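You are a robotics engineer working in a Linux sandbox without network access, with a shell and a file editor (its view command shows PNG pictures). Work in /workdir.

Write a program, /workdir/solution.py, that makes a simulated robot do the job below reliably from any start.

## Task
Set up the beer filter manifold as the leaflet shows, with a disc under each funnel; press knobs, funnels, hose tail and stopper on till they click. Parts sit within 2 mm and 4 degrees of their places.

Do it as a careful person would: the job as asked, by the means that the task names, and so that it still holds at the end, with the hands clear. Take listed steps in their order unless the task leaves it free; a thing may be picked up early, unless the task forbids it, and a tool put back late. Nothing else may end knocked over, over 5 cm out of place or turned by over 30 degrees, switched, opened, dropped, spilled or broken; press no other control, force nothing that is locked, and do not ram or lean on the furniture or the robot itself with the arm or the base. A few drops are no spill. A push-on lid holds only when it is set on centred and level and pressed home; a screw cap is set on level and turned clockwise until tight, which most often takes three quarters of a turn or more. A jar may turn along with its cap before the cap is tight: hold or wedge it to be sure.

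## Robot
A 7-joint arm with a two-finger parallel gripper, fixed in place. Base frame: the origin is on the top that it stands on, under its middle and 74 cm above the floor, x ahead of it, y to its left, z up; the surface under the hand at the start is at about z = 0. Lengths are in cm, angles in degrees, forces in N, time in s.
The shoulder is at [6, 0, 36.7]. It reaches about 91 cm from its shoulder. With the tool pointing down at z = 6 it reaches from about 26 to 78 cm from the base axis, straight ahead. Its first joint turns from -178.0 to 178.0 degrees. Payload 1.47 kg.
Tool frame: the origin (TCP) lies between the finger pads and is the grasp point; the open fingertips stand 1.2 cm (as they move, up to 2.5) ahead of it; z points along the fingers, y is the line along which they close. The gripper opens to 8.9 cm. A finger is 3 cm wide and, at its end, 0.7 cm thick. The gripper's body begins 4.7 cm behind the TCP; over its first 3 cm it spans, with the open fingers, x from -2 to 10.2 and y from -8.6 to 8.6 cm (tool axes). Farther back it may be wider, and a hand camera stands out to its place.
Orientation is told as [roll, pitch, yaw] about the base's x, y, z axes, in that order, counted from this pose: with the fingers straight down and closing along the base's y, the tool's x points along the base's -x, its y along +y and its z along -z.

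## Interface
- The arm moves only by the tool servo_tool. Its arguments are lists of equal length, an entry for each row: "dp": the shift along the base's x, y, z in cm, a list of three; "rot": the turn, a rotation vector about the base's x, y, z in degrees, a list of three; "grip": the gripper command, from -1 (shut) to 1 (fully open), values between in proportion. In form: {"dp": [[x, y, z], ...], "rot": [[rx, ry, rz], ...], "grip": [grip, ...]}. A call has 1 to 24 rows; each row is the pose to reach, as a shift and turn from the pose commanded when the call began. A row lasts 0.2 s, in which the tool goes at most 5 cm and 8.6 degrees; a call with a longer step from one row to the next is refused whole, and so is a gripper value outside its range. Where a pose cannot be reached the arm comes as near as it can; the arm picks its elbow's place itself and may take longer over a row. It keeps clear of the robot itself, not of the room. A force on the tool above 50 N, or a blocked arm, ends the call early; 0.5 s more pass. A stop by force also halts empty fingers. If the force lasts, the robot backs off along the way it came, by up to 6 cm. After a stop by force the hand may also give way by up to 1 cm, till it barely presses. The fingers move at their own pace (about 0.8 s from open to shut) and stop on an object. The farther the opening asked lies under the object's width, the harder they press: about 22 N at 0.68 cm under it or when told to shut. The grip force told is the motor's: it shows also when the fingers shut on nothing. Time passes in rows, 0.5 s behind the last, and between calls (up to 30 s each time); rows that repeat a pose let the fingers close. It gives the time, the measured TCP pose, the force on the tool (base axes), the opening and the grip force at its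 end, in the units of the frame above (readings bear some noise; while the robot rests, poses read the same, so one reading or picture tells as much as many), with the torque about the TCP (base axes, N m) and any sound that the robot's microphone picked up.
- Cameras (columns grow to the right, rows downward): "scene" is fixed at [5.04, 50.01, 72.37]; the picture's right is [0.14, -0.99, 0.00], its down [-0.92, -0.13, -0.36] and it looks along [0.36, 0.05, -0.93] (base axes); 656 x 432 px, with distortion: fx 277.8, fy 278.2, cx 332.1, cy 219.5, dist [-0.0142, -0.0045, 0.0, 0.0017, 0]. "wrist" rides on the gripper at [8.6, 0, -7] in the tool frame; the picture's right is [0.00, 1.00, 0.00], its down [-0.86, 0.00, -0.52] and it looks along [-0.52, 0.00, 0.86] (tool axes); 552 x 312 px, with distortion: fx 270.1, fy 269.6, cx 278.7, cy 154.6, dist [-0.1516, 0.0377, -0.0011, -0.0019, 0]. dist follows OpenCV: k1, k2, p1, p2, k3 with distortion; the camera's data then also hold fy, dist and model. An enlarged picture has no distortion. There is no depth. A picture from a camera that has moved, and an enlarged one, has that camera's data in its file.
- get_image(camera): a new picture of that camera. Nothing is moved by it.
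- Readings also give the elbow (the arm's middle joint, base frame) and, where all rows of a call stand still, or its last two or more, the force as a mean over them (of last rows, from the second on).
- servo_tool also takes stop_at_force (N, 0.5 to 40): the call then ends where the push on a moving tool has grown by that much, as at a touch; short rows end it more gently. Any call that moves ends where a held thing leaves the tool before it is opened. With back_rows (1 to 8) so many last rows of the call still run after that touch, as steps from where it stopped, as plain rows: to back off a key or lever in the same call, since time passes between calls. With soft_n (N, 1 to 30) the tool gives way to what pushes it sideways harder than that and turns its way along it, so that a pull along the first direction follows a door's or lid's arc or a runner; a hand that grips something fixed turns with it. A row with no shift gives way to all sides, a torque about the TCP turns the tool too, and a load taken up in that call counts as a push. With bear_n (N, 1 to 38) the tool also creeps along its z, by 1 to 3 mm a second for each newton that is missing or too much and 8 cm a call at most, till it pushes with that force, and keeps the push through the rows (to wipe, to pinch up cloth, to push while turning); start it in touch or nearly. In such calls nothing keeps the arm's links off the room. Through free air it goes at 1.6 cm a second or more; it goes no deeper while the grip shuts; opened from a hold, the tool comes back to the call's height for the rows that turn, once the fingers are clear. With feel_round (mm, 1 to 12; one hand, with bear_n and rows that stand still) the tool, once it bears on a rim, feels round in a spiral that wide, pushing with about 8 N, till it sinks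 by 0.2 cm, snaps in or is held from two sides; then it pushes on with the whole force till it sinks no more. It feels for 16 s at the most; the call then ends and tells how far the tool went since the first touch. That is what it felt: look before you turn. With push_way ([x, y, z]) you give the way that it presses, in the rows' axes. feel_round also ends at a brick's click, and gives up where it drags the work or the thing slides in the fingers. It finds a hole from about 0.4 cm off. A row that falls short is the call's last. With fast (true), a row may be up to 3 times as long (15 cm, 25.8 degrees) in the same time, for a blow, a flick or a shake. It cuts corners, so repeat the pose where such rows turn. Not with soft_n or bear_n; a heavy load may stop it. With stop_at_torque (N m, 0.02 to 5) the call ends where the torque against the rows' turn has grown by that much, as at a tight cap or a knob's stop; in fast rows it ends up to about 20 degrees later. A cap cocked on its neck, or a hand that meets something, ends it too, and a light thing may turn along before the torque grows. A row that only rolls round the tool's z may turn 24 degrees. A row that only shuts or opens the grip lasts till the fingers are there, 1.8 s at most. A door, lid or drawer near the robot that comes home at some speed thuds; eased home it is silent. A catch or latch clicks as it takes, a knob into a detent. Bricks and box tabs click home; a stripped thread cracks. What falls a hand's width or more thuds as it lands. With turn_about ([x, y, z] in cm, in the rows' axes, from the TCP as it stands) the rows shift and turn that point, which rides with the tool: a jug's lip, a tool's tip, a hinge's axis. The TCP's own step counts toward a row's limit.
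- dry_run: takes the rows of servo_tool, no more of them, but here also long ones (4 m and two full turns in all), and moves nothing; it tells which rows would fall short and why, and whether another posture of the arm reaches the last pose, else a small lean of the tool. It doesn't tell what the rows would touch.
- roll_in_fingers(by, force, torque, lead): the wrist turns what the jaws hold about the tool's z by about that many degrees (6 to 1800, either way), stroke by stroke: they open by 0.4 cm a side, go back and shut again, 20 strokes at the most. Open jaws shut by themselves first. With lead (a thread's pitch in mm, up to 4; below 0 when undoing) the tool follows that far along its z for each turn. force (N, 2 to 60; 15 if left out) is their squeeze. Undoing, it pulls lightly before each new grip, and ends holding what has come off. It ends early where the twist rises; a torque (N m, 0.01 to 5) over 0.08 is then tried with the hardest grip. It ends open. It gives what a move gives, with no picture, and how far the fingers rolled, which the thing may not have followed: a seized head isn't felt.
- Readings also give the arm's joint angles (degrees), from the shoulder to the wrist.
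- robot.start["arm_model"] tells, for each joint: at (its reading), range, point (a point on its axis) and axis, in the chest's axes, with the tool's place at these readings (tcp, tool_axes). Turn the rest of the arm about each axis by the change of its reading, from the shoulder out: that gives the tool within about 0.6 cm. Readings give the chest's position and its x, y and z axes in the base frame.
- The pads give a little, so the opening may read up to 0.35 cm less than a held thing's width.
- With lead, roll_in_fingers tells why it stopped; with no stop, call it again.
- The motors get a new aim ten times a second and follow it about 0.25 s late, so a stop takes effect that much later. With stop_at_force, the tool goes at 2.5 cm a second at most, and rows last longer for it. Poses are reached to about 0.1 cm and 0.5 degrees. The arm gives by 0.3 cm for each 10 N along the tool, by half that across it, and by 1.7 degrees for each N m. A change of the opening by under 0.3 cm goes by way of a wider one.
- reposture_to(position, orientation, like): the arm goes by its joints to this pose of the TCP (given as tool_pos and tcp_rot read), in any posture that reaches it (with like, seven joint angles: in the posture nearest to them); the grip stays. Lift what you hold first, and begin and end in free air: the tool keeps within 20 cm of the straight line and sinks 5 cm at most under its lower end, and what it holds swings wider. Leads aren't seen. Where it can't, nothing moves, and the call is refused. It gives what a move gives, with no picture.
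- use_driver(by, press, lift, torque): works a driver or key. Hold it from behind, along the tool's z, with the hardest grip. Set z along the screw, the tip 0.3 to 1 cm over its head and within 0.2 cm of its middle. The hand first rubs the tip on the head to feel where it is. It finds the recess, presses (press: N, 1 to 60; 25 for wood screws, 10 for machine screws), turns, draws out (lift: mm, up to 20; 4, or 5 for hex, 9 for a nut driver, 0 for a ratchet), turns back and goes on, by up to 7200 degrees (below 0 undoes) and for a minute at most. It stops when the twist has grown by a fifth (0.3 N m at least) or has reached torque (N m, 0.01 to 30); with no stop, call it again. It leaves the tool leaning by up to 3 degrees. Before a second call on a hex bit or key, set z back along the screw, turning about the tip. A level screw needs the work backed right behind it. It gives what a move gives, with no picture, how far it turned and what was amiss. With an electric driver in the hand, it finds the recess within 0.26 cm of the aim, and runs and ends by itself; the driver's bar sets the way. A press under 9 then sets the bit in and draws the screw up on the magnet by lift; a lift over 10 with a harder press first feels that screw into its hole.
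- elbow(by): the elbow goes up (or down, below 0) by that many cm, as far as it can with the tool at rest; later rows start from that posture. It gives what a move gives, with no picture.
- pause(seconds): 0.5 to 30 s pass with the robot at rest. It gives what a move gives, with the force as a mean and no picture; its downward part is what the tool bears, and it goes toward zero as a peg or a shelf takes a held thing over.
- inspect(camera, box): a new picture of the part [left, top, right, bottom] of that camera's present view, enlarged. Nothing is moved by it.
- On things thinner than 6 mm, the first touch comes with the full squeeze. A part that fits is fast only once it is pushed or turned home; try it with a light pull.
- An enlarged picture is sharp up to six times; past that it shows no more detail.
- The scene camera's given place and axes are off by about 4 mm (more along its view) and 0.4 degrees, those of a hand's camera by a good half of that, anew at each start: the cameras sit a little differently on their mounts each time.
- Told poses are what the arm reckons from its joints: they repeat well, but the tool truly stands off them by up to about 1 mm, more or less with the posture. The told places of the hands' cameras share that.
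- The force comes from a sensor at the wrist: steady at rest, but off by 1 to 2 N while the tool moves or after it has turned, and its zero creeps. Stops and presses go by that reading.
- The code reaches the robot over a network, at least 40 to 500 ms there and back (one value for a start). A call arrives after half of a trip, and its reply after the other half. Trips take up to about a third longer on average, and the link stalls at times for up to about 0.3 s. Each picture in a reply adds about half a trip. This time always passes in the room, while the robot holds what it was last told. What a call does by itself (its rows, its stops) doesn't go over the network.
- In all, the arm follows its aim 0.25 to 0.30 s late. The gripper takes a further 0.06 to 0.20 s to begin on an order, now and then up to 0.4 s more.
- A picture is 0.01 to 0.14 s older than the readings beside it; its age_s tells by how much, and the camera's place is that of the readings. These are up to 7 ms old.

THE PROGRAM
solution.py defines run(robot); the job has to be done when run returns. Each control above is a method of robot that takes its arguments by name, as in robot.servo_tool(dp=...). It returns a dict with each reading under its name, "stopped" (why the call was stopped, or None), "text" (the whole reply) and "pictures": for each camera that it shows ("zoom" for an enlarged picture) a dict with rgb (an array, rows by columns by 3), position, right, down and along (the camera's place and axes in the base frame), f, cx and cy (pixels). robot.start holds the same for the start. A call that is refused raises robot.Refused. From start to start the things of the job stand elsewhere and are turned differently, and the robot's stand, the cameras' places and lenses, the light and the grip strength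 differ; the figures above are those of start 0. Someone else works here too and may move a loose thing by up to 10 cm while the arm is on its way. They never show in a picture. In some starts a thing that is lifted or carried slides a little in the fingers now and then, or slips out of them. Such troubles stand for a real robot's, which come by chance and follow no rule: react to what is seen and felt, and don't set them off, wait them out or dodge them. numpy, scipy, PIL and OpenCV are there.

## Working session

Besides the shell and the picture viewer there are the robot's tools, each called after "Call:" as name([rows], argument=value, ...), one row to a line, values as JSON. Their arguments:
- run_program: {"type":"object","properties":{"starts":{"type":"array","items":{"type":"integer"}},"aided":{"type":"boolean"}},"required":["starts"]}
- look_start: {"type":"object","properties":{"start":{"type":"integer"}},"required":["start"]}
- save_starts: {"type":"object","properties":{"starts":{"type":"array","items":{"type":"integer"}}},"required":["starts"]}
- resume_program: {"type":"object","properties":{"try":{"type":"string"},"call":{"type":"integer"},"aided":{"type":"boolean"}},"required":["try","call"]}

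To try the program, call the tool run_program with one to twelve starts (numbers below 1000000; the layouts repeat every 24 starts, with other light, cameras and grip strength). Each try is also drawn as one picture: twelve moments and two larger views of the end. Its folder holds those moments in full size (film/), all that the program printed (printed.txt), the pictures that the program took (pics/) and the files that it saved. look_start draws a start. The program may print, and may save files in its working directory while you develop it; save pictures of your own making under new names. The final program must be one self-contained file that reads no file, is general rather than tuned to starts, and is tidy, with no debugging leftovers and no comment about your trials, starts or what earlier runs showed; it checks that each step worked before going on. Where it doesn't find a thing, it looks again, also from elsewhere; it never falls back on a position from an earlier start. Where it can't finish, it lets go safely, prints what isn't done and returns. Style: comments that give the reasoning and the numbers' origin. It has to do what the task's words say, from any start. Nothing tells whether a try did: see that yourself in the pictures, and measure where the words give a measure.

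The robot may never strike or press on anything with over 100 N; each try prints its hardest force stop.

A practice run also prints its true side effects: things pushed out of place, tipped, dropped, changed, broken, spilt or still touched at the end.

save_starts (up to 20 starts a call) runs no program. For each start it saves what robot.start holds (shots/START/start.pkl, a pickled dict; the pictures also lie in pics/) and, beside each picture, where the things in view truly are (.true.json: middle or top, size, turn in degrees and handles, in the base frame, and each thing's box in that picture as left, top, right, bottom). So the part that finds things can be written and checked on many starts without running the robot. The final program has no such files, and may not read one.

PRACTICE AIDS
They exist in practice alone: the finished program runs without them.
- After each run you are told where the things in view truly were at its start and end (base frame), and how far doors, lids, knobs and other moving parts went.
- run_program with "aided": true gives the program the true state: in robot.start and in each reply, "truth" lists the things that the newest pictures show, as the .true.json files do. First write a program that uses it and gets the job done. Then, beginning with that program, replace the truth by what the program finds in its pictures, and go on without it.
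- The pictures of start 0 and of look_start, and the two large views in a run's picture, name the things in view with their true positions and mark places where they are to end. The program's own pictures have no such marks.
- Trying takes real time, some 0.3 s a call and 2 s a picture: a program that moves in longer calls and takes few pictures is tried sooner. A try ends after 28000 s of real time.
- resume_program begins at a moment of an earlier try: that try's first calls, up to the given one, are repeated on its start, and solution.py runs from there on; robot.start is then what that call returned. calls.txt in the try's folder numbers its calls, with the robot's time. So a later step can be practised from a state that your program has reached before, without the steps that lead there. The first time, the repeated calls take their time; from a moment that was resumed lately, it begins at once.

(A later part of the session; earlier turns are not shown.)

```bash
cd /workdir && wc -l src/*.py && cat src/a_geom.py src/b_view.py src/c_parts.py
```

```text
   174 src/a_geom.py
   173 src/b_view.py
   183 src/c_parts.py
   309 src/d_see.py
   237 src/e_arm.py
   262 src/f_plan.py
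   202 src/g_bench.py
   362 src/h_job.py
  1902 total
import contextlib
import itertools
import re

import cv2
import numpy as np
from scipy.sparse.csgraph import dijkstra
from scipy.spatial.distance import cdist
from scipy.spatial.transform import Rotation

UP = np.array([0.0, 0.0, 1.0])
SHOULDER = np.array([6.0, 0.0, 0.0])  # the foot of the first joint's axis


def unit(v):
    v = np.asarray(v, float)
    return v / np.maximum(np.linalg.norm(v, axis=-1, keepdims=True), 1e-12)


def turn(vector):
    """The matrix of a rotation vector in degrees."""
    return Rotation.from_rotvec(np.asarray(vector, float), degrees=True).as_matrix()


def turn_vector(matrix):
    return Rotation.from_matrix(matrix).as_rotvec(degrees=True)


def swing(a, b):
    """The rotation vector of the shortest turn from direction a to direction b."""
    normal = np.cross(a, b)
    if np.linalg.norm(normal) < 1e-9:
        normal = across(a)
    return unit(normal) * angle(a, b)


def angle(a, b):
    return np.degrees(np.arctan2(np.linalg.norm(np.cross(a, b)), np.dot(a, b)))


def across(axis):
    """Some unit vector at right angles to the axis."""
    return unit(np.cross(axis, np.eye(3)[np.argmin(np.abs(axis))]))


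def wrap(degrees):
    return (degrees + 180.0) % 360.0 - 180.0


def bearing(v):
    return np.degrees(np.arctan2(v[1], v[0]))


def level(degrees):
    """The level unit vector with that bearing."""
    return np.array([np.cos(np.radians(degrees)), np.sin(np.radians(degrees)), 0.0])


def apart(a, b):
    """The distance between two points as seen from above."""
    return np.hypot(a[0] - b[0], a[1] - b[1])


class Pose:
    """A rigid motion: the place and the axes (columns) of one frame in another."""

    def __init__(self, place=(0.0, 0.0, 0.0), axes=np.eye(3)):
        self.place, self.axes = np.array(place, float), np.array(axes, float)

    def __matmul__(self, other):
        return Pose(self.apply(other.place), self.axes @ other.axes)

    def inverse(self):
        return Pose(-self.place @ self.axes, self.axes.T)

    def apply(self, points):
        return np.asarray(points, float) @ self.axes.T + self.place

    def local(self, points):
        return (np.asarray(points, float) - self.place) @ self.axes

    def shifted(self, shift):
        return Pose(self.place + shift, self.axes)

    def turned(self, vector, about):
        matrix = turn(vector)
        return Pose(about + matrix @ (self.place - about), matrix @ self.axes)

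    @property
    def axis(self):
        return self.axes[:, 2]


class Shape:
    """A solid of revolution, given by its half section: (radius, height) corners, counterclockwise.

    Unseen are the corners that make no edge in a picture. Inner is the weight of an edge with the solid on
    both of its sides, which may not show at all.
    """

    CELL = 0.02

    def __init__(self, section, unseen=(), inner=0.25):
        self.section, self.inner = np.array(section, float), inner
        self.radius, self.height = self.section.max(0)
        self.bottom = self.section[:, 1].min()
        self.middle = np.array([0.0, 0.0, (self.bottom + self.height) / 2])
        self.bound = np.hypot(self.radius, (self.height - self.bottom) / 2)
        self.rims = [i for i, (r, _) in enumerate(self.section) if r > 0 and i not in unseen]
        cells = (self.section - [0, self.bottom]) / self.CELL + [0, 1]
        size = np.ceil(cells.max(0)).astype(int) + 3
        solid = np.zeros(size[::-1], np.uint8)
        cv2.fillPoly(solid, [np.round(cells * 16).astype(np.int32)], 1, shift=4)
        # Worn down by two cells, so that a point on the surface does not hide itself.
        self.solid = cv2.erode(solid, np.ones((5, 5), np.uint8)).astype(bool)
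        self.known = {}

    def hides(self, points, eye):
        """Which of the points (own frame) does the solid hide from the eye?"""
        ways = unit(eye - points)
        nearest = np.einsum("ij,ij->i", self.middle - points, ways)
        close = np.linalg.norm(points + nearest[:, None] * ways - self.middle, axis=1) < self.bound
        steps = np.maximum(nearest[close, None] + np.arange(-self.bound, self.bound, 0.06), 0)
        samples = points[close, None] + steps[..., None] * ways[close, None]
        rows = np.clip((samples[..., 2] - self.bottom) / self.CELL + 1.5, 0, len(self.solid) - 1)
        columns = np.minimum(np.hypot(samples[..., 0], samples[..., 1]) / self.CELL + 0.5, self.solid.shape[1] - 1)
        hidden = np.zeros(len(points), bool)
        hidden[close] = self.solid[rows.astype(int), columns.astype(int)].any(1)
        return hidden

    def edges(self, eye, spacing):
        """Points, tangents and weights (own frame) of the rims and side outlines that show from the eye."""
        sight = eye - self.middle
        # As the solid is round, eyes at about the same slant and distance share one result, turned about the axis.
        key = round(angle(sight, UP) / 1.5), round(10 * np.log(np.linalg.norm(sight))), round(4 * np.log(spacing))
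            slant = np.radians(1.5 * key[0])
            self.known[key] = self.trace(self.middle + np.exp(key[1] / 10) * np.array([np.sin(slant), 0, np.cos(slant)]), np.exp(key[2] / 4))
        points, tangents, weights = self.known[key]
        axes = turn(UP * bearing(sight))
        return points @ axes.T, tangents @ axes.T, weights

    def trace(self, eye, spacing):
        points, tangents = [], []
        for r, z in self.section[self.rims]:
            # Spread evenly as the eye sees the rim, not as it is.
            phi = np.linspace(0, 2 * np.pi, 361)
            ring, along = np.c_[r * np.cos(phi), r * np.sin(phi), z + 0 * phi], np.c_[-np.sin(phi), np.cos(phi), 0 * phi]
            length = np.cumsum(np.linalg.norm(np.cross(along, unit(eye - ring)), axis=1)) * r * phi[1]
            chosen = np.searchsorted(length, np.arange(spacing / 2, length[-1], spacing))
            points.append(ring[chosen])
            tangents.append(along[chosen])
        for (r0, z0), (r1, z1) in zip(self.section, self.section[1:]):
            if z1 - z0 < 0.2 or r0 == 0:
                continue
            # A cone's outline lies where its normal is at right angles to the line of sight.
            cosine = (r0 + (r1 - r0) / (z1 - z0) * (eye[2] - z0)) / max(eye[0], 1e-6)
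            if abs(cosine) < 1:
                for phi in np.arccos(cosine) * np.array([-1, 1]):
                    ends = np.array([[r * np.cos(phi), r * np.sin(phi), z] for r, z in ((r0, z0), (r1, z1))])
                    count = int(np.linalg.norm(np.cross(ends[1] - ends[0], unit(eye - ends[0]))) / spacing) + 1
                    points.append(ends[0] + np.outer((np.arange(count) + 0.5) / count, ends[1] - ends[0]))
                    tangents.append(np.tile(unit(ends[1] - ends[0]), (count, 1)))
        points, tangents = np.vstack(points), np.vstack(tangents)
        seen = ~self.hides(points, eye)
        points, tangents = points[seen], tangents[seen]
        ways = unit(points - eye)
        aside = 0.15 * unit(np.cross(tangents, ways))
        behind = points + 2 * self.bound * ways
        inner = self.hides(behind + aside, eye) & self.hides(behind - aside, eye)
        # Rims that fall on one line share its weight, or any straight edge would pass for all of them.
        gaps = cdist(ways, ways) * np.linalg.norm(eye - self.middle) / spacing
        crowd = np.exp(-0.5 * (gaps / 0.6) ** 2).sum(1) / 1.5  # 1 for a point of a lone line
        return points, tangents, np.where(inner, self.inner, 1.0) / np.maximum(crowd, 1)
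# Hue, its spread, and the least and most saturation, read from pictures balanced on the table.
COLOURS = {"green": (128, 30, 0.25, 1), "red": (2, 14, 0.4, 1), "blue": (217, 20, 0.35, 1), "amber": (33, 12, 0.22, 0.7),
           "ivory": (40, 30, 0.07, 0.22), "shaded ivory": (40, 30, 0.07, 0.22),
           "pale": (50, 50, 0.035, 0.11), "steel": (0, 180, 0, 0.1), "black": (0, 180, 0, 0.3)}


class Rig:
    """What is learnt about the hand's camera: how it truly sits against its told place, and its colour cast."""

    def __init__(self):
        self.error, self.cast = Pose(), np.ones(3, np.float32)


class View:
    """An enlarged (and so undistorted) picture, with its camera's told pose and its edge field."""

    def __init__(self, picture, told, rig, screens=()):
        self.picture, self.told, self.rig, self.screens, self.tints = picture, told, rig, list(screens), {}
        self.f, self.centre, rgb = picture["f"], np.array([picture["cx"], picture["cy"]]), np.ascontiguousarray(picture["rgb"])
        # A picture is pure black where it reaches beyond what the camera sees.
        self.valid = cv2.dilate(255 * (rgb.max(2) > 0).astype(np.uint8), np.ones((3, 3), np.uint8))
        self.valid = cv2.erode(self.valid, np.ones((11, 11), np.uint8), borderValue=0)
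        self.rgb = cv2.GaussianBlur(rgb.astype(np.float32), (0, 0), 0.9)
        self.slopes = [cv2.Sobel(self.rgb, cv2.CV_32F, *order, scale=1 / 8) for order in ((1, 0), (0, 1))]
        # Most of a picture is bare table, so the lower slopes measure the grain.
        self.grain = max(np.percentile(np.linalg.norm(self.slopes[0], axis=2)[self.valid > 0], 35), 0.25)
        self.field = edge_field(*self.slopes, self.grain) * (self.valid > 0)[..., None]

    @property
    def camera(self):
        return self.told @ self.rig.error

    def reduced(self, point, scale):
        """The same view with no more than about that many pixels to the centimetre at the point."""
        factor = scale / self.scale(point)
        if factor > 0.7:
            return self
        cx, cy = (self.centre + 0.5) * factor - 0.5
        rgb = cv2.resize(self.picture["rgb"], None, fx=factor, fy=factor, interpolation=cv2.INTER_AREA)
        return View(dict(self.picture, rgb=rgb, f=self.f * factor, cx=cx, cy=cy), self.told, self.rig, self.screens)

    def tint(self, colour):
        """1 where the picture has that colour, else 0. The table counts as neutral grey."""
        if colour not in self.tints:
            rgb = cv2.GaussianBlur(self.rgb, (0, 0), 0.8) / self.rig.cast
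            hue, saturation, value = cv2.split(cv2.cvtColor(rgb, cv2.COLOR_RGB2HSV))
            middle, spread, least, most = COLOURS[colour]
            fits = (np.abs(wrap(hue - middle)) <= spread) & (saturation >= least) & (saturation <= most)
            if colour in ("black", "ivory", "pale"):
                small = cv2.resize(np.clip(value, 0, 255).astype(np.uint8), None, fx=1 / 8, fy=1 / 8, interpolation=cv2.INTER_AREA)
                around = cv2.resize(cv2.medianBlur(small, 19), value.shape[::-1])
                fits &= value < 0.75 * around if colour == "black" else value > 1.15 * around
            self.tints[colour] = (fits & (self.valid > 0)).astype(np.float32)
        return self.tints[colour]

    def pixels(self, points):
        seen = self.camera.local(points)
        return seen[..., :2] / np.maximum(seen[..., 2:], 0.1) * self.f + self.centre

    def rays(self, pixels):
        flat = (np.asarray(pixels, float) - self.centre) / self.f
        return np.concatenate([flat, np.ones_like(flat[..., :1])], -1) @ self.camera.axes.T

    def at_height(self, pixels, z):
        rays = self.rays(pixels)
        return self.camera.place + rays * (z - self.camera.place[2]) / np.minimum(rays[..., 2:], -1e-3)

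    def scale(self, point):
        """Pixels to the centimetre at that point."""
        return self.f / max(self.camera.local(point)[2], 1.0)

    def shows(self, points):
        return sample(self.valid, self.pixels(points)) > 200

    def sees(self, points, screens=()):
        seen = self.shows(points)
        seen[seen] = ~is_screened(points[seen], self.camera.place, [*self.screens, *screens])
        return seen

    def margin(self, point):
        """How far (pixels) the point lies inside the picture's border."""
        pixel = self.pixels(point)
        return min(*pixel, *(self.valid.shape[::-1] - pixel))


def is_screened(points, eye, screens):
    """Which of the points does one of the screens ((shape, pose) pairs) hide from the eye?"""
    hidden = np.zeros(len(points), bool)
    for shape, pose in screens:
        if not hidden.all():
            hidden[~hidden] = shape.hides(pose.local(points[~hidden]), pose.local(eye))
    return hidden


def sample(image, pixels):
    """The image's values at fractional pixels; 0 outside it."""
    pixels = np.asarray(pixels, np.float32)
    if pixels.size == 0:
        return np.zeros(pixels.shape[:-1] + image.shape[2:], image.dtype)
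    grid = pixels if pixels.ndim == 3 else pixels.reshape(-1, 1, 2)
    return cv2.remap(image, np.ascontiguousarray(grid), None, cv2.INTER_LINEAR).reshape(pixels.shape[:-1] + image.shape[2:])


def edge_field(dx, dy, grain):
    """Edge directions as doubled angles (so their sign drops out): length 1 for a sharp edge, 0 for grain and shading."""
    xx, yy, xy = (dx * dx).sum(2), (dy * dy).sum(2), (dx * dy).sum(2)
    # Shading keeps its slope when it is blurred; an edge loses most of it.
    kept = (dx * cv2.GaussianBlur(dx, (0, 0), 3.5) + dy * cv2.GaussianBlur(dy, (0, 0), 3.5)).sum(2) / (xx + yy + 1e-6)
    return np.dstack([xx - yy, 2 * xy]) * (np.clip(3.5 * (1 - kept), 0, 1) / (xx + yy + (3 * grain) ** 2))[..., None]


class Outline:
    """The edges that a view should show of the pieces ((shape, pose) pairs), as a point every few pixels."""

    def __init__(self, view, pieces, screens=(), spacing=4.0):
        eye, found = view.camera.place, []
        for shape, pose in pieces:
            points, tangents, weights = np.zeros((0, 3)), np.zeros((0, 3)), np.zeros(0)
            if view.margin(pose.apply(shape.middle)) > -1.5 * shape.bound * view.scale(pose.place):
                points, tangents, weights = shape.edges(pose.local(eye), spacing / view.scale(pose.place))
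            points, tangents = pose.apply(points), tangents @ pose.axes.T
            seen = view.sees(points, [other for other in [*pieces, *screens] if other[1] is not pose])
            found.append((points[seen], tangents[seen], weights[seen]))
        self.points, tangents, self.weights = (np.concatenate(column) for column in zip(*found))
        self.view, self.pixels = view, view.pixels(self.points)
        across_x, across_y = unit(view.pixels(self.points + 0.01 * tangents) - self.pixels).T[::-1] * [[-1], [1]]
        self.normals = np.c_[across_x, across_y]
        self.doubled = np.c_[across_x ** 2 - across_y ** 2, 2 * across_x * across_y]

    def support(self):
        """The weighted sum of how well the picture's edges follow it: 1 a point if perfectly, 0 by chance."""
        return float((sample(self.view.field, self.pixels) * self.doubled).sum(1) @ self.weights)


class EdgeSearch:
    """The picture's edges within reach (pixels) of each point of an outline, measured along its normal."""

    def __init__(self, outline, reach):
        view, normals, seen = outline.view, outline.normals, outline.view.camera.local(outline.points)
        steps = np.arange(-reach, reach + 0.1, 0.5)
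        grid = outline.pixels[:, None] + steps[:, None] * normals[:, None]
        dx, dy = (sample(slope, grid) for slope in view.slopes)
        slope = np.linalg.norm(dx * normals[:, None, :1] + dy * normals[:, None, 1:], axis=2)
        before, here, after = slope[:, :-2], slope[:, 1:-1], slope[:, 2:]
        self.offsets = steps[1:-1] + 0.25 * np.clip((after - before) / np.maximum(2 * here - before - after, 1e-6), -2, 2)
        strength = np.maximum((sample(view.field, grid[:, 1:-1]) * outline.doubled[:, None]).sum(2), 0)
        self.strength = strength ** 2 * ((here > before) & (here >= after))
        # How many pixels each point moves along its normal for a shift of 1 cm in the room.
        rates = np.c_[normals, -(normals * seen[:, :2]).sum(1) / seen[:, 2]] * view.f / seen[:, 2:]
        self.rates, self.points, self.weights = rates @ view.camera.axes.T, outline.points, outline.weights

    def motion(self, about, axes=np.eye(3)):
        """The same for shifts along the axes (cm) and turns round them (degrees), as six columns."""
        return np.c_[self.rates @ axes, np.radians(np.cross(self.points - about, self.rates) @ axes)]


def settle(searches, rates, spreads, blurs, so_far=0.0):
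    """The change of the unknowns that lays the outlines on the picture's edges.

    Each point is drawn to the edges near it, with a range (blurs, pixels) that shrinks step by step,
    so that it ends on one edge or lets go. Spreads are the unknowns' expected sizes.
    """
    offsets, strength, trust = (np.concatenate([getattr(s, name) for s in searches]) for name in ("offsets", "strength", "weights"))
    change, stiffness = np.zeros(rates.shape[1]), 4 / np.asarray(spreads, float) ** 2
    for blur in np.repeat(blurs, 3):
        pull = strength * np.exp(-0.5 * ((offsets - (rates @ change)[:, None]) / blur) ** 2)
        total = pull.sum(1)
        aims, weights = (pull * offsets).sum(1) / (total + 1e-9), np.sqrt(trust) * total / (total + 0.2) / blur ** 2
        change = np.linalg.solve((rates.T * weights) @ rates + np.diag(stiffness),
                                 rates.T @ (weights * aims) - stiffness * so_far)
    return change


class Block:
    """An obstacle: a box, or a cylinder round its own z, and the margin that its doubtful place asks for."""

    def __init__(self, pose, half, margin, is_round=False):
        self.pose, self.half, self.margin, self.is_round = pose, np.array(half, float), margin, is_round

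    def distance(self, points):
        out = np.abs(self.pose.local(points))
        if self.is_round:
            out = np.stack([np.hypot(out[..., 0], out[..., 1]), out[..., 2]], -1) - self.half[1:]
        else:
            out = out - self.half
        return np.linalg.norm(np.maximum(out, 0), axis=-1) + np.minimum(out.max(-1), 0) - self.margin

    def hides(self, points, eye):
        """Which of the points (own frame) does the block hide from the eye?"""
        ways = eye - points + 1e-9
        enter, leave = np.sort([(-self.half - points) / ways, (self.half - points) / ways], axis=0)
        if self.is_round:
            flat = (ways[:, :2] ** 2).sum(1)
            nearest = -(points * ways)[:, :2].sum(1) / flat
            chord = np.sqrt(np.maximum(nearest ** 2 + (self.half[0] ** 2 - (points[:, :2] ** 2).sum(1)) / flat, 0))
            enter[:, 0], leave[:, 0] = nearest - chord, nearest + chord
        return np.minimum(leave.min(1), 1) > np.maximum(enter.max(1), 0)


def screens_near(blocks, point):
    """The blocks that may hide what is round the point, as the camera looks down at 40 degrees or more."""
    return [(block, block.pose) for block in blocks
            if block.distance(point) < 2 + 1.2 * (block.pose.place[2] + np.abs(block.pose.axes[2]) @ block.half)]


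def box(pose, low, high, margin):
    low, high = np.array(low, float), np.array(high, float)
    return Block(pose @ Pose((low + high) / 2), (high - low) / 2, margin)


def drums(pose, sizes, margin):
    """Cylinders round the pose's z, each given by radius, lower end and upper end."""
    return [Block(pose @ Pose((0, 0, (low + high) / 2)), (r, r, (high - low) / 2), margin, True) for r, low, high in sizes]


def placed(balls, poses):
    """The balls at each of the poses: an array of poses by balls by 4."""
    places, axes = np.array([p.place for p in poses]), np.array([p.axes for p in poses])
    centres = balls[:, :3] @ axes.transpose(0, 2, 1) + places[:, None]
    return np.concatenate([centres, np.broadcast_to(balls[:, 3:], centres.shape[:2] + (1,))], -1)


def clearances(balls, blocks):
    """The least gap between each set of balls and each block: an array of sets by blocks."""
    low, high = (balls[..., :3] - balls[..., 3:]).min((0, 1)), (balls[..., :3] + balls[..., 3:]).max((0, 1))
    gaps = np.full((len(balls), len(blocks)), 99.0)
    for i, block in enumerate(blocks):
        if np.linalg.norm(block.pose.place - np.clip(block.pose.place, low, high)) < np.linalg.norm(block.half) + 5:
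            gaps[:, i] = (block.distance(balls[..., :3]) - balls[..., 3]).min(1)
    return gaps


class Kind:
    """A sort of part.

    bulk: cylinders that enclose it (radius, from, to). grips: the stretches that the pads can hold
    (width, from, to), the best first. tilts: the angles of its axis at which it can rest on a table.
    rises: the heights at which it may stand upright, on the table, in its rack or on its pedestal.
    entry: how far it goes into or over its seat.
    """

    def __init__(self, name, colour, shape, bulk, grips, tilts, rises, entry, clicks):
        self.name, self.colour, self.shape, self.bulk, self.grips = name, colour, shape, bulk, grips
        self.tilts, self.rises, self.entry, self.clicks = tilts, rises, entry, clicks

    def resting(self, spot, tilt, heading=0.0):
        """Its pose on the table with its middle over the spot and its top leaning toward the heading."""
        axes = turn([0, 0, heading]) @ turn([0, tilt, 0])
        pose = Pose(np.array([spot[0], spot[1], 0.0]) - axes @ self.shape.middle * [1, 1, 0], axes)
        return pose.shifted(-UP * self.lowest(pose))

    def lowest(self, pose):
        r, z = self.shape.section.T
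        return pose.place[2] + (z * pose.axis[2] - r * np.hypot(*pose.axis[:2])).min()

    def middle(self, pose):
        return pose.apply(self.shape.middle)

    def balls(self, least=0.0):
        """Balls (x, y, z, radius) that stand for it, or for what is wider than that radius, in clearance tests."""
        return np.array([[*level(a)[:2] * (r - 0.3), z, 0.3] for r, low, high in self.bulk if r > least
                         for z in np.linspace(low + 0.3, high - 0.3, int((high - low) / 2) + 2) for a in range(0, 360, 45)])


# All sections are in cm, measured from close pictures of the parts from several sides.
KNOB = Kind("valve knob", "green", Shape([(0, 0), (1.2, 0), (1.21, 1.87), (1.08, 2), (0, 2)]),
            bulk=[(1.2, 0, 2)], grips=[(2.4, 0, 1.9)], tilts=(0, 90, 180), rises=(0,), entry=1.1, clicks=True)
TAIL = Kind("hose tail", "red",
            Shape([(0, 0), (0.5, 0), (0.59, 0.09), (0.59, 1.4), (1.04, 1.4), (1.04, 2.8), (0.56, 2.8), (0.46, 3.5),
                   (0.57, 3.5), (0.46, 4.2), (0.57, 4.2), (0.46, 4.9), (0, 4.9)], unseen=(1, 7, 9)),
            bulk=[(0.6, 0, 4.9), (1.05, 1.4, 2.8)], grips=[(2.1, 1.4, 2.8), (1.15, 2.9, 4.9), (1.2, 0, 1.3)],
            tilts=(0, 90), rises=(0, 1), entry=1.4, clicks=True)
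STOPPER = Kind("stopper", "black",
               Shape([(0, 0), (0.5, 0), (0.59, 0.09), (0.59, 1.4), (1.03, 1.4), (1.03, 3.05), (0.9, 3.2), (0, 3.2)], unseen=(1,)),
               bulk=[(0.6, 0, 1.4), (1.05, 1.4, 3.2)], grips=[(2.1, 1.4, 3.1)], tilts=(0, 90, 180), rises=(0, 1),
               entry=1.4, clicks=True)
HEAD = Kind("filter head", "steel",
            Shape([(0, 0), (0.7, 0), (0.8, 0.1), (0.8, 2.6), (1.4, 2.6), (1.4, 3), (2.4, 4), (2.4, 5.2), (2.31, 5.3),
                   (2.16, 5.3), (2.05, 5.18), (2.05, 4.97), (0, 4.97)], unseen=(1,)),
            bulk=[(0.8, 0, 2.6), (1.7, 2.6, 3.5), (2.4, 3.5, 5.3)], grips=[(4.8, 4, 5.25), (1.6, 0, 2.5)],
            tilts=(0, 70, 90, 180), rises=(0, 1), entry=2.6, clicks=False)
DISC = Kind("disc", "ivory", Shape([(0, 0), (1.98, 0), (1.98, 0.56), (0, 0.6)], inner=1),
            bulk=[(2, 0, 0.6)], grips=[(4.0, 0, 0.6)], tilts=(0,), rises=(1.8, 0), entry=0.3, clicks=False)
FUNNEL = Kind("funnel", "amber",
              Shape([(2.45, 0), (2.89, 0), (2.89, 1.4), (2.47, 1.4), (2.82, 6.8), (2.48, 6.8), (2.15, 1.4), (1.85, 1.4),
                     (1.85, 1), (2.45, 1)], unseen=(6, 7, 8, 9)),
              bulk=[(2.9, 0, 1.4), (2.8, 1.4, 6.8)], grips=[(5.6, 4.8, 6.8)], tilts=(0, 90, 180), rises=(0,), entry=0.8, clicks=True)
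LID = Kind("lid", "blue",
           Shape([(0, 0), (2.29, 0), (2.4, 0.68), (2.9, 0.68), (2.9, 0.9), (2.8, 1), (0.8, 1), (0.8, 2.6), (0.6, 2.8), (0, 2.8)]),
           bulk=[(2.4, 0, 0.7), (2.9, 0.7, 1), (0.8, 1, 2.8)], grips=[(1.6, 1, 2.7), (5.8, 0.65, 1)], tilts=(0, 143, 180), rises=(0,),
           entry=0.7, clicks=False)
KINDS = (KNOB, TAIL, STOPPER, HEAD, DISC, FUNNEL, LID)  # the order of the leaflet's steps

# The manifold's own round fittings, with heights over the table.
SOCKET = Shape([(0, 5.5), (1.4, 5.5), (1.4, 8.2), (1, 8.2), (0.84, 8), (0.84, 5.7), (0, 5.7)], unseen=(1, 5))
PORT = Shape([(0, 5.1), (1.15, 5.1), (1.15, 6.4), (0.78, 6.4), (0.63, 6.24), (0.63, 5.3), (0, 5.3)], unseen=(1, 5))
VALVE = Shape([(0, 2.1), (1.15, 2.1), (1.15, 4.7), (1.05, 4.8), (0.4, 4.8), (0.4, 5.78), (0.28, 5.9), (0, 5.9)])


class Station:
    """A fitting of the manifold, the parts that it takes (kind, height of the foot), and how many are on."""

    def __init__(self, name, fitting, x, y, takes):
        self.name, self.fitting, self.spot, self.takes, self.filled = name, fitting, np.array([x, y, 0.0]), takes, 0

    def wants(self):
        return self.takes[self.filled][0] if self.filled < len(self.takes) else None

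    def seat(self, manifold, layer=None):
        return manifold @ Pose(self.spot + UP * self.takes[self.filled if layer is None else layer][1])

    def pieces(self, manifold):
        return [(self.fitting, manifold @ Pose(self.spot))] + [
            (kind.shape, self.seat(manifold, layer)) for layer, (kind, _) in enumerate(self.takes[:self.filled])]

    def blocks(self, manifold):
        blocks = drums(manifold @ Pose(self.spot), [(self.fitting.radius, 2, 4.8 if self.fitting is VALVE else self.fitting.height)], 0.05)
        if self.fitting is VALVE:
            blocks += drums(manifold @ Pose(self.spot), [(0.4, 4.8, 5.9)], 0.05)
        for layer, (kind, _) in enumerate(self.takes[:self.filled]):
            blocks += drums(self.seat(manifold, layer), kind.bulk, 0.05)
        return blocks


def manifold_stations():
    """The manifold's frame lies on the table under its middle socket, with x toward the red port."""
    stack = [(HEAD, 5.6), (DISC, 10.58), (FUNNEL, 10.1), (LID, 16.22)]
    columns = (("left", -9.5), ("middle", 0.0), ("right", 9.5))
    return ([Station(f"{name} valve", VALVE, x, -5.2, [(KNOB, 4.8)]) for name, x in columns]
            + [Station("red port", PORT, 15.5, 0, [(TAIL, 5.0)]), Station("black port", PORT, -15.5, 0, [(STOPPER, 5.0)])]
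            + [Station(f"{name} socket", SOCKET, x, 0, stack) for name, x in columns])


def manifold_frame_blocks(pose):
    """The pipe, the valves' arms and the two gabled end plates."""
    blocks = [Block(pose @ Pose((0, 0, 3.7), turn([0, 90, 0])), (1.5, 1.5, 18), 0.1, True)]
    blocks += [box(pose, (x - 0.7, -5, 2.8), (x + 0.7, 0, 4.4), 0.1) for x in (-9.5, 0, 9.5)]
    for x in (-18.1, 18.1):
        blocks += [box(pose, (x - 0.65, -y, 0), (x + 0.65, y, z), 0.1) for y, z in ((2.8, 6.3), (4.4, 5.2), (6.1, 3.6))]
    return blocks


# The robot's mounting plate on its foot, and its column; then the post on the plate's back corner.
ROBOT_STAND = ([box(Pose(), (-14, -13, 6.3), (14.2, 21.5, 10.1), 0.4)] + drums(Pose(), [(15, 0, 2)], 0.3)
               + drums(Pose(SHOULDER), [(6.5, 10, 36)], 0.5))
POST = drums(Pose((-10, 17, 0)), [(2.5, 10, 150)], 0.5)

RACKS = ((10.8, 3.6), (5.6, 2.4))  # half the length, and the height, of the heads' rack and of the small one
LEAFLET_SLOPE = np.radians(59.5)


def leaflet_blocks(pose):
    """The leaflet (42 by 35 cm), its prop, and the wall that it stands against."""
    face = pose @ Pose(axes=turn([0, -np.degrees(LEAFLET_SLOPE), 0]))
    return [box(face, (0, -21.1, -2), (35.5, 21.1, 0), 0.8), box(pose, (9, -21.1, 0), (24, 21.1, 15), 0.8),
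            box(pose, (3, -21.1, 0), (24, 21.1, 5), 0.8), box(Pose(pose.place), (20, -200, 0), (40, 200, 200), 1.0)]
```

```bash
cd /workdir && cat src/d_see.py
```

```text
# A part in plain view scores from 0.55 to 0.95. One that is half hidden scores less, and so does a look-alike.
SURE, LIKELY = 0.55, 0.38
FIXED = 1e-4  # the spread of a shift or turn that a fit is to leave alone


class Thing:
    """A loose part as last seen, and how well the pictures bore it out (0 to 1)."""

    def __init__(self, kind, pose, score):
        self.kind, self.pose, self.score = kind, pose, score
        self.middle, self.tilt = kind.middle(pose), angle(pose.axis, UP)

    def is_like(self, other, within, degrees=20):
        return np.linalg.norm(self.middle - other.middle) < within and angle(self.pose.axis, other.pose.axis) < degrees

    def shows_in(self, view, screens):
        return view.sees((self.middle + 0.4 * UP)[None], screens)[0]

    def blocks(self, margin=0.3):
        return drums(self.pose, self.kind.bulk, margin)

    def stand(self):
        """The pedestal that a raised disc must be on."""
        return drums(self.pose, [(1.6, -self.pose.place[2], 0)], 0.1) if self.kind is DISC and self.pose.place[2] > 1 else []


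def fit(views, pieces, pose, shifts, turns, reach, about=(0, 0, 0), screens=(), axes=np.eye(3)):
    """Move a rigid group of pieces from the pose till its outline lies on the views' edges.

    Shifts (cm) and turns (degrees) are how far it may be off along and round the axes;
    reach (cm) is how far edges are looked for. Returns the pose and the outline's agreement.
    """
    so_far, scale = np.zeros(6), max(view.scale(pose.apply(about)) for view in views)
    for pixels in (np.clip(reach * scale, 4, 40), np.clip(reach * scale / 3, 4, 12), 4):
        centre, group = pose.apply(about), [(shape, pose @ own) for shape, own in pieces]
        outlines = [Outline(view, group, screens) for view in views]
        searches = [EdgeSearch(outline, np.round(pixels)) for outline in outlines if len(outline.points)]
        if not searches:
            return pose, 0.0
        rates = np.vstack([search.motion(centre, axes) for search in searches])
        change = settle(searches, rates, [*shifts, *turns], np.geomspace(pixels / 2, 1, 4), so_far)
        pose, so_far = pose.turned(axes @ change[3:], centre).shifted(axes @ change[:3]), so_far + change
    return pose, match(views, [(shape, pose @ own) for shape, own in pieces], screens)


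def match(views, pieces, screens=()):
    """How well the views' edges follow the pieces' outline: near 1 for a perfect match, near 0 by chance."""
    outlines = [Outline(view, pieces, screens) for view in views]
    return sum(outline.support() for outline in outlines) / max(sum(outline.weights.sum() for outline in outlines), 10)


def colour_match(view, kind, pose):
    """1 if the part's colour fills its outline and ends there, down to 0 if it does neither."""
    view, circle = view.reduced(pose.place, 10), np.array([level(a) for a in range(0, 360, 15)])
    rings = np.array([view.pixels(pose.apply(r * circle + z * UP)) for r, z in kind.shape.section]).round().astype(np.int32)
    inside = np.zeros(view.valid.shape, np.uint8)
    for pair in zip(rings, rings[1:]):
        cv2.fillConvexPoly(inside, cv2.convexHull(np.vstack(pair)), 1)
    outside = cv2.distanceTransform(1 - inside, cv2.DIST_L2, 3) / view.scale(pose.place)
    # In the hand's shadow, a disc may be no lighter than what is round it.
    areas = ("shaded ivory" if kind is DISC else kind.colour, inside > 0), (kind.colour, (outside > 0.3) & (outside < 0.9))
    share, spill = (view.tint(colour)[mask].sum() / max((view.valid[mask] > 0).sum(), 1) for colour, mask in areas)
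    # Shadows and highlights, and the funnel's bore and collar, take up to two thirds of the outline.
    return min(1.0, share / 0.33) * (1.0 if kind.colour in ("steel", "black") else max(1 - 2 * spill, 0))


def scan(view, kind, pose, reach, screens=(), plane=np.eye(3)[:2]):
    """Slide the part in a plane, within reach of the pose, to where its outline agrees best."""
    outline = Outline(view, [(kind.shape, pose)], screens, spacing=3.0)
    if len(outline.points) < 20:
        return Thing(kind, pose, 0.0)
    total, middle = np.cumsum(outline.weights), kind.middle(pose)
    keep = np.searchsorted(total, np.linspace(0, total[-1], 70, endpoint=False))
    steps = np.arange(-reach, reach + 0.01, min(0.22, 2.2 / view.scale(middle)))
    shifts = np.dstack(np.meshgrid(steps, steps)).reshape(-1, 2) @ plane
    moves = (view.pixels(middle + shifts) - view.pixels(middle)).astype(np.float32)
    field = sample(view.field, outline.pixels[keep].astype(np.float32) + moves[:, None])
    scores = field.reshape(len(shifts), -1) @ outline.doubled[keep].ravel() / len(keep)
    return Thing(kind, pose.shifted(shifts[scores.argmax()]), scores.max())


def guesses_near(view, kind, spot, toppled, screens=()):
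    """How the part might rest within 2.8 cm of the spot: upright, or else in any other way."""
    view = view.reduced(spot, 10)
    if toppled:
        return [scan(view, kind, kind.resting(spot, tilt, heading), 2.8, screens)
                for tilt in kind.tilts[1:] for heading in range(0, 360, 360 if tilt == 180 else 15)]
    # One picture can't tell a part on the table from one that stands a little higher on the same line of sight.
    guess = scan(view, kind, kind.resting(spot, 0).shifted(UP * kind.rises[0]), 2.8, screens)
    sight = guess.middle - view.camera.place
    return [Thing(kind, guess.pose.shifted(sight * (rise - kind.rises[0]) / sight[2]), guess.score) for rise in kind.rises]


def refine(views, guess, blocks, reach=0.4):
    """The guess, fitted to those of the views that show it among the blocks, and scored by outline and colour."""
    kind, screens = guess.kind, screens_near(blocks, guess.middle)
    views = [view for view in views if guess.shows_in(view, screens)]
    if not views:
        return Thing(kind, guess.pose, 0.0)
    lean = 1.0 if guess.tilt < 4 or guess.tilt > 176 else 12.0
    pose, score = fit(views, [(kind.shape, Pose())], guess.pose, [0.7] * 3, [lean] * 3, reach, kind.shape.middle, screens)
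    return Thing(kind, pose, score * np.mean([colour_match(view, kind, pose) for view in views]))


def grounded(thing, eye, within):
    """The part set straight and moved along the line of sight to a height at which it can rest, if one is that near."""
    kind, pose, sight = thing.kind, thing.pose, thing.middle - eye
    if thing.tilt < 3.5:
        pose = Pose(thing.middle - kind.shape.middle)
    drop = min((rise - kind.lowest(pose) for rise in (kind.rises if thing.tilt < 3.5 else [0])), key=abs)
    return Thing(kind, pose.shifted(sight * drop / min(sight[2], -1)) if abs(drop) < within else pose, thing.score)


def best_of(views, guesses, tries, blocks):
    """The most promising guesses that differ from each other, refined; best first."""
    chosen = []
    for guess in sorted(guesses, key=lambda g: -g.score):
        rivals = [other for other in chosen if guess.is_like(other, 2, 181)]
        if len(rivals) < 5 and not any(guess.is_like(other, 0.6, 10) for other in rivals):
            chosen.append(guess)
        if len(chosen) == tries:
            break
    return sorted((refine(views, guess, blocks) for guess in chosen), key=lambda thing: -thing.score)


def balance(rig, views):
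    """Take the camera's colour cast from the ring round the robot, which is mostly bare grey table."""
    ring = np.array([SHOULDER + r * level(a) for r in range(22, 50, 2) for a in range(-90, 91, 2)])
    colours = np.vstack([sample(view.rgb, view.pixels(ring[view.shows(ring)])) for view in views])
    rig.cast = np.median(colours / colours.mean(1, keepdims=True), 0).astype(np.float32)


def calibrate(rig, views, pieces, pose):
    """Fit the camera's mounting and the manifold together, to views of it from several sides."""
    so_far = np.zeros(9)
    for reach in (16, 12, 8, 5, 4):
        outlines = [Outline(view, [(shape, pose @ own) for shape, own in pieces]) for view in views]
        searches = [(outline.view.camera, EdgeSearch(outline, reach)) for outline in outlines if len(outline.points)]
        rates = np.vstack([np.c_[-search.motion(camera.place, camera.axes), search.motion(pose.place)[:, [0, 1, 5]]]
                           for camera, search in searches])
        change = settle([search for _, search in searches], rates, [0.3] * 6 + [1, 1, 2], np.geomspace(reach / 2, 1, 4), so_far)
        rig.error, so_far = rig.error @ Pose(change[:3], turn(change[3:6])), so_far + change
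        pose = pose.turned(UP * change[8], pose.place).shifted([*change[6:8], 0])
    return pose


class Chart:
    """Pictures laid out as a map of the table, for things at a given height."""

    CELL = 0.4
    GRID = np.dstack(np.meshgrid(np.arange(-24, 90, CELL), np.arange(-90, 90, CELL), [0.0], indexing="ij"))

    def __init__(self, views):
        self.views = views

    def layer(self, image_of, z):
        total, count = np.zeros((2, *self.GRID.shape[:2]), np.float32)
        for view in self.views:
            pixels = view.pixels(self.GRID + UP * z)
            shown = sample(view.valid, pixels) > 200
            total += sample(image_of(view), pixels) * shown
            count += shown
        return total / np.maximum(count, 0.5)

    def colour(self, name, z, blur=0.4):
        return cv2.GaussianBlur(self.layer(lambda view: view.tint(name), z), (0, 0), blur / self.CELL)

    def lightness(self, z):
        """As a logarithm, so that a step in it is the same in light and shade; about 0 on the table."""
        grey = np.log(self.layer(lambda view: view.rgb[..., 1], z) + 1)
        return np.clip(grey - np.median(grey[grey > 0]), -0.7, 0.7) * (grey > 0)

    def best_pose(self, marks, headings):
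        """The level pose that best lays marks (a layer, points, a weight) on their layers, and its score."""
        rows, columns = self.GRID.shape[:2]
        marks = [(np.pad(layer * weight / len(points), 200), points) for layer, points, weight in marks]
        best = (-9.0, None)
        for heading in headings:
            axes, total = turn([0, 0, heading]), np.zeros((rows, columns), np.float32)
            for layer, points in marks:
                for i, j in np.round(np.array(points) @ axes[:2, :2].T / self.CELL).astype(int) + 200:
                    total += layer[i:i + rows, j:j + columns]
            if total.max() > best[0]:
                best = total.max(), Pose(self.GRID.reshape(-1, 3)[total.argmax()], axes)
        return best[1], best[0]

    def covered(self, blocks, z, room=0.0):
        mask = np.zeros(self.GRID.shape[:2], bool)
        for block in blocks:
            span = np.linalg.norm(block.half) + block.margin + room
            part = tuple(slice(*np.maximum((block.pose.place[i] + [-span, span] - self.GRID[0, 0, i]) / self.CELL, 0).astype(int))
                         for i in (0, 1))
            mask[part] |= block.distance(self.GRID[part] + UP * z) < room
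        return mask


def grid(xs, ys):
    return list(itertools.product(xs, ys))


def find_table(chart):
    """A box round the table's top, which measures 85 by 130 cm and lies square to the robot, from its long edges."""
    grey, x, y = chart.lightness(0), 42.5, 65
    ends, sides = (cv2.dilate(np.minimum(np.abs(cv2.blur(np.gradient(grey, axis=axis), size)), 0.1), np.ones((3, 3), np.uint8))
                   for axis, size in ((0, (15, 1)), (1, (1, 15))))
    marks = [(ends, grid([-x, x], np.linspace(-y, y, 30)), 1.0), (sides, grid(np.linspace(-x, x, 20), [-y, y]), 1.0)]
    return box(chart.best_pose(marks, [0])[0], (-x, -y, -30), (x, y, 30), 0)


def find_leaflet(chart, table):
    """The leaflet's frame: on the table at the middle of its lower edge, with x toward its back.

    It faces the robot from the table's far half, and its border is some 1.7 times as light as what is round it.
    """
    far_half, along = chart.covered([table], 0) & (chart.GRID[..., 0] > table.pose.place[0]), range(-20, 21, 4)
    marks = [(chart.lightness(0.5) - 2 * ~far_half, grid([0.3], along), 2.0), (chart.lightness(0), grid([-0.8], along), -2.0)]
    for up in (4, 10, 16):
        layer, x = chart.lightness(up * np.sin(LEAFLET_SLOPE)), up * np.cos(LEAFLET_SLOPE)
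        marks += [(layer, grid([x], [-20.2, 20.2]), 1.0), (layer, grid([x], [-22, 22]), -1.0)]
    pose, score = chart.best_pose(marks, np.arange(-30, 30, 1.5))
    return pose if score > 2 else None


def slid(views, pieces, guess, about=(0, 0, 0), screens=()):
    """The level pose within 1.8 cm and 9 degrees of the guess at which the pieces' outline agrees best, and how well."""
    centre, steps = guess.apply(about), np.arange(-1.8, 1.81, 0.2)
    outlines = [Outline(view.reduced(centre, 10), [(shape, guess @ own) for shape, own in pieces], screens) for view in views]
    shifts, results = np.array([(x, y, 0) for x, y in grid(steps, steps)]), []
    for degrees in np.arange(-9, 9.1, 0.75):
        pose, total = guess.turned(degrees * UP, centre), np.zeros(len(shifts))
        for outline in outlines:
            pixels = outline.view.pixels(pose.apply(guess.local(outline.points)) + shifts[:, None])
            total += (sample(outline.view.field, pixels) * outline.doubled).sum(2) @ outline.weights
        results.append((pose.shifted(shifts[total.argmax()]), total.max()))
    return max(results, key=lambda pair: pair[1])


def find_manifold(chart, pieces):
    """Guesses come from its two blue end plates and its red port; the outlines of its fittings settle which one holds."""
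    blue = chart.colour("blue", 4.5)
    marks = [(blue, grid([-18.1, 18.1], range(-4, 5, 2)), 1.0), (blue, grid([-20.5, 20.5], [-3, 0, 3]), -0.5),
             (chart.colour("red", 6.2, 0.6), [(15.5, 0)], 0.7)]
    guesses = sorted((chart.best_pose(marks, sector) for sector in np.arange(0, 360, 2.0).reshape(12, -1)), key=lambda pair: -pair[1])
    return max((slid(chart.views, pieces, pose) for pose, _ in guesses[:4]), key=lambda pair: pair[1])[0]


def find_racks(chart, known):
    """Blocks for the two white racks, as far as they show."""
    blocks = []
    for half, top in RACKS:
        layer, along = chart.colour("pale", top) * ~chart.covered(known + blocks, top - 1), np.linspace(0.6 - half, half - 0.6, 8)
        marks = [(layer, grid(along, [-1.4, 1.4]), 1.0), (layer, grid(along[::2], [-2.6, 2.6]), -0.5),
                 (layer, grid([-half - 0.7, half + 0.7], [-1, 1]), -0.3)]
        pose, score = chart.best_pose(marks, np.arange(0, 180, 2.0))
        if score > 0.35:
            blocks += [box(pose, (-half, -1.95, 0), (half, 1.95, top), 0.25), box(pose, (-half, -3.2, 0), (half, 3.2, 0.5), 0.1)]
    return blocks


def curved_edges(view):
    """The density of edges, less those that run in one direction, over about a head's width."""
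    blur, strength = 1.5 * view.f / view.camera.place[2], np.linalg.norm(view.field, axis=2)
    clear = strength > 0.6
    return cv2.GaussianBlur(strength * clear, (0, 0), blur) - np.linalg.norm(cv2.GaussianBlur(view.field * clear[..., None], (0, 0), blur), axis=2)


def find_parts(chart, kind, count, table, known, near=None, doubted=()):
    """Up to that many parts of the kind that are clear of the known blocks, anywhere on the table or near a point.

    Doubted things are those that a closer look did not bear out; their like ranks lower.
    """
    z = kind.shape.middle[2] + np.mean(kind.rises) / 2
    # Steel is as grey as the table, so only its curved edges give it away.
    signs = 4 * chart.layer(curved_edges, z + 1) if kind is HEAD else chart.colour(kind.colour, z)
    signs *= chart.covered([table], 0, -1) & ~chart.covered(known, min(z, 1.5), 0.8 if kind is HEAD else 0)
    if near is not None:
        signs *= np.linalg.norm(chart.GRID[..., :2] - near[:2], axis=2) < 16
    found, things = [], []
    # The last rounds are for a part that most of the views don't show.
    for least, toppled in itertools.product((0.4, 0.17), (False, True)):
        guesses, taken = [], known + [block for thing in found if thing.score > SURE for block in thing.blocks(0)]
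        points = chart.GRID[(signs > least) & ~chart.covered(taken[len(known):], z, 2)]
        squares = np.round(points / 4) * 4
        for spot in np.unique(squares, axis=0):
            here, screens = (squares == spot).all(1), screens_near(taken, spot)
            shown = {view: view.sees(points[here] + UP * z, screens).mean() for view in chart.views if view.margin(spot) > 0}
            for view in sorted(filter(shown.get, shown), key=lambda view: -view.margin(spot) - 400 * shown[view])[:2 - toppled]:
                guesses += guesses_near(view, kind, spot, toppled, screens)
        guesses = [guess for guess in guesses if guess.score > 0.2 and is_free(guess, taken)]
        for thing in best_of(chart.views, guesses, (10 + 4 * count) * (1 + 2 * toppled), taken):
            # The table's own edge, and the floor beyond it, lend their lines to anything near them.
            doubts = sum(thing.is_like(other, 1.2) for other in doubted) + (table.distance(thing.middle) > -7)
            things.append(Thing(kind, thing.pose, thing.score * 0.75 ** doubts))
        found = []
        for thing in sorted(things, key=lambda thing: -thing.score):
            if thing.score > LIKELY and len(found) < count and is_free(thing, known + [b for f in found for b in f.blocks(0)]):
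                found.append(thing)
        if len(found) == count and found[-1].score > SURE and (toppled or near is None):
            break
    return found


def is_free(thing, blocks):
    """Does the part rest on or near the table, without its body cutting deeply into any of the blocks?"""
    # A stem may stand in a rack's hole, but not in another part.
    body, whole = (clearances(placed(thing.kind.balls(least), [thing.pose]), blocks)[0] for least in (1.0, 0.0))
    gaps = np.where([block.is_round for block in blocks], whole, body) + [block.margin for block in blocks]
    core = np.array([thing.pose.apply(UP * thing.kind.grips[0][2]), thing.middle + min(0.4, thing.kind.shape.height / 4) * UP])
    return -1 < thing.kind.lowest(thing.pose) and (gaps > -0.6).all() and all(block.distance(core).min() > -block.margin for block in blocks)
```

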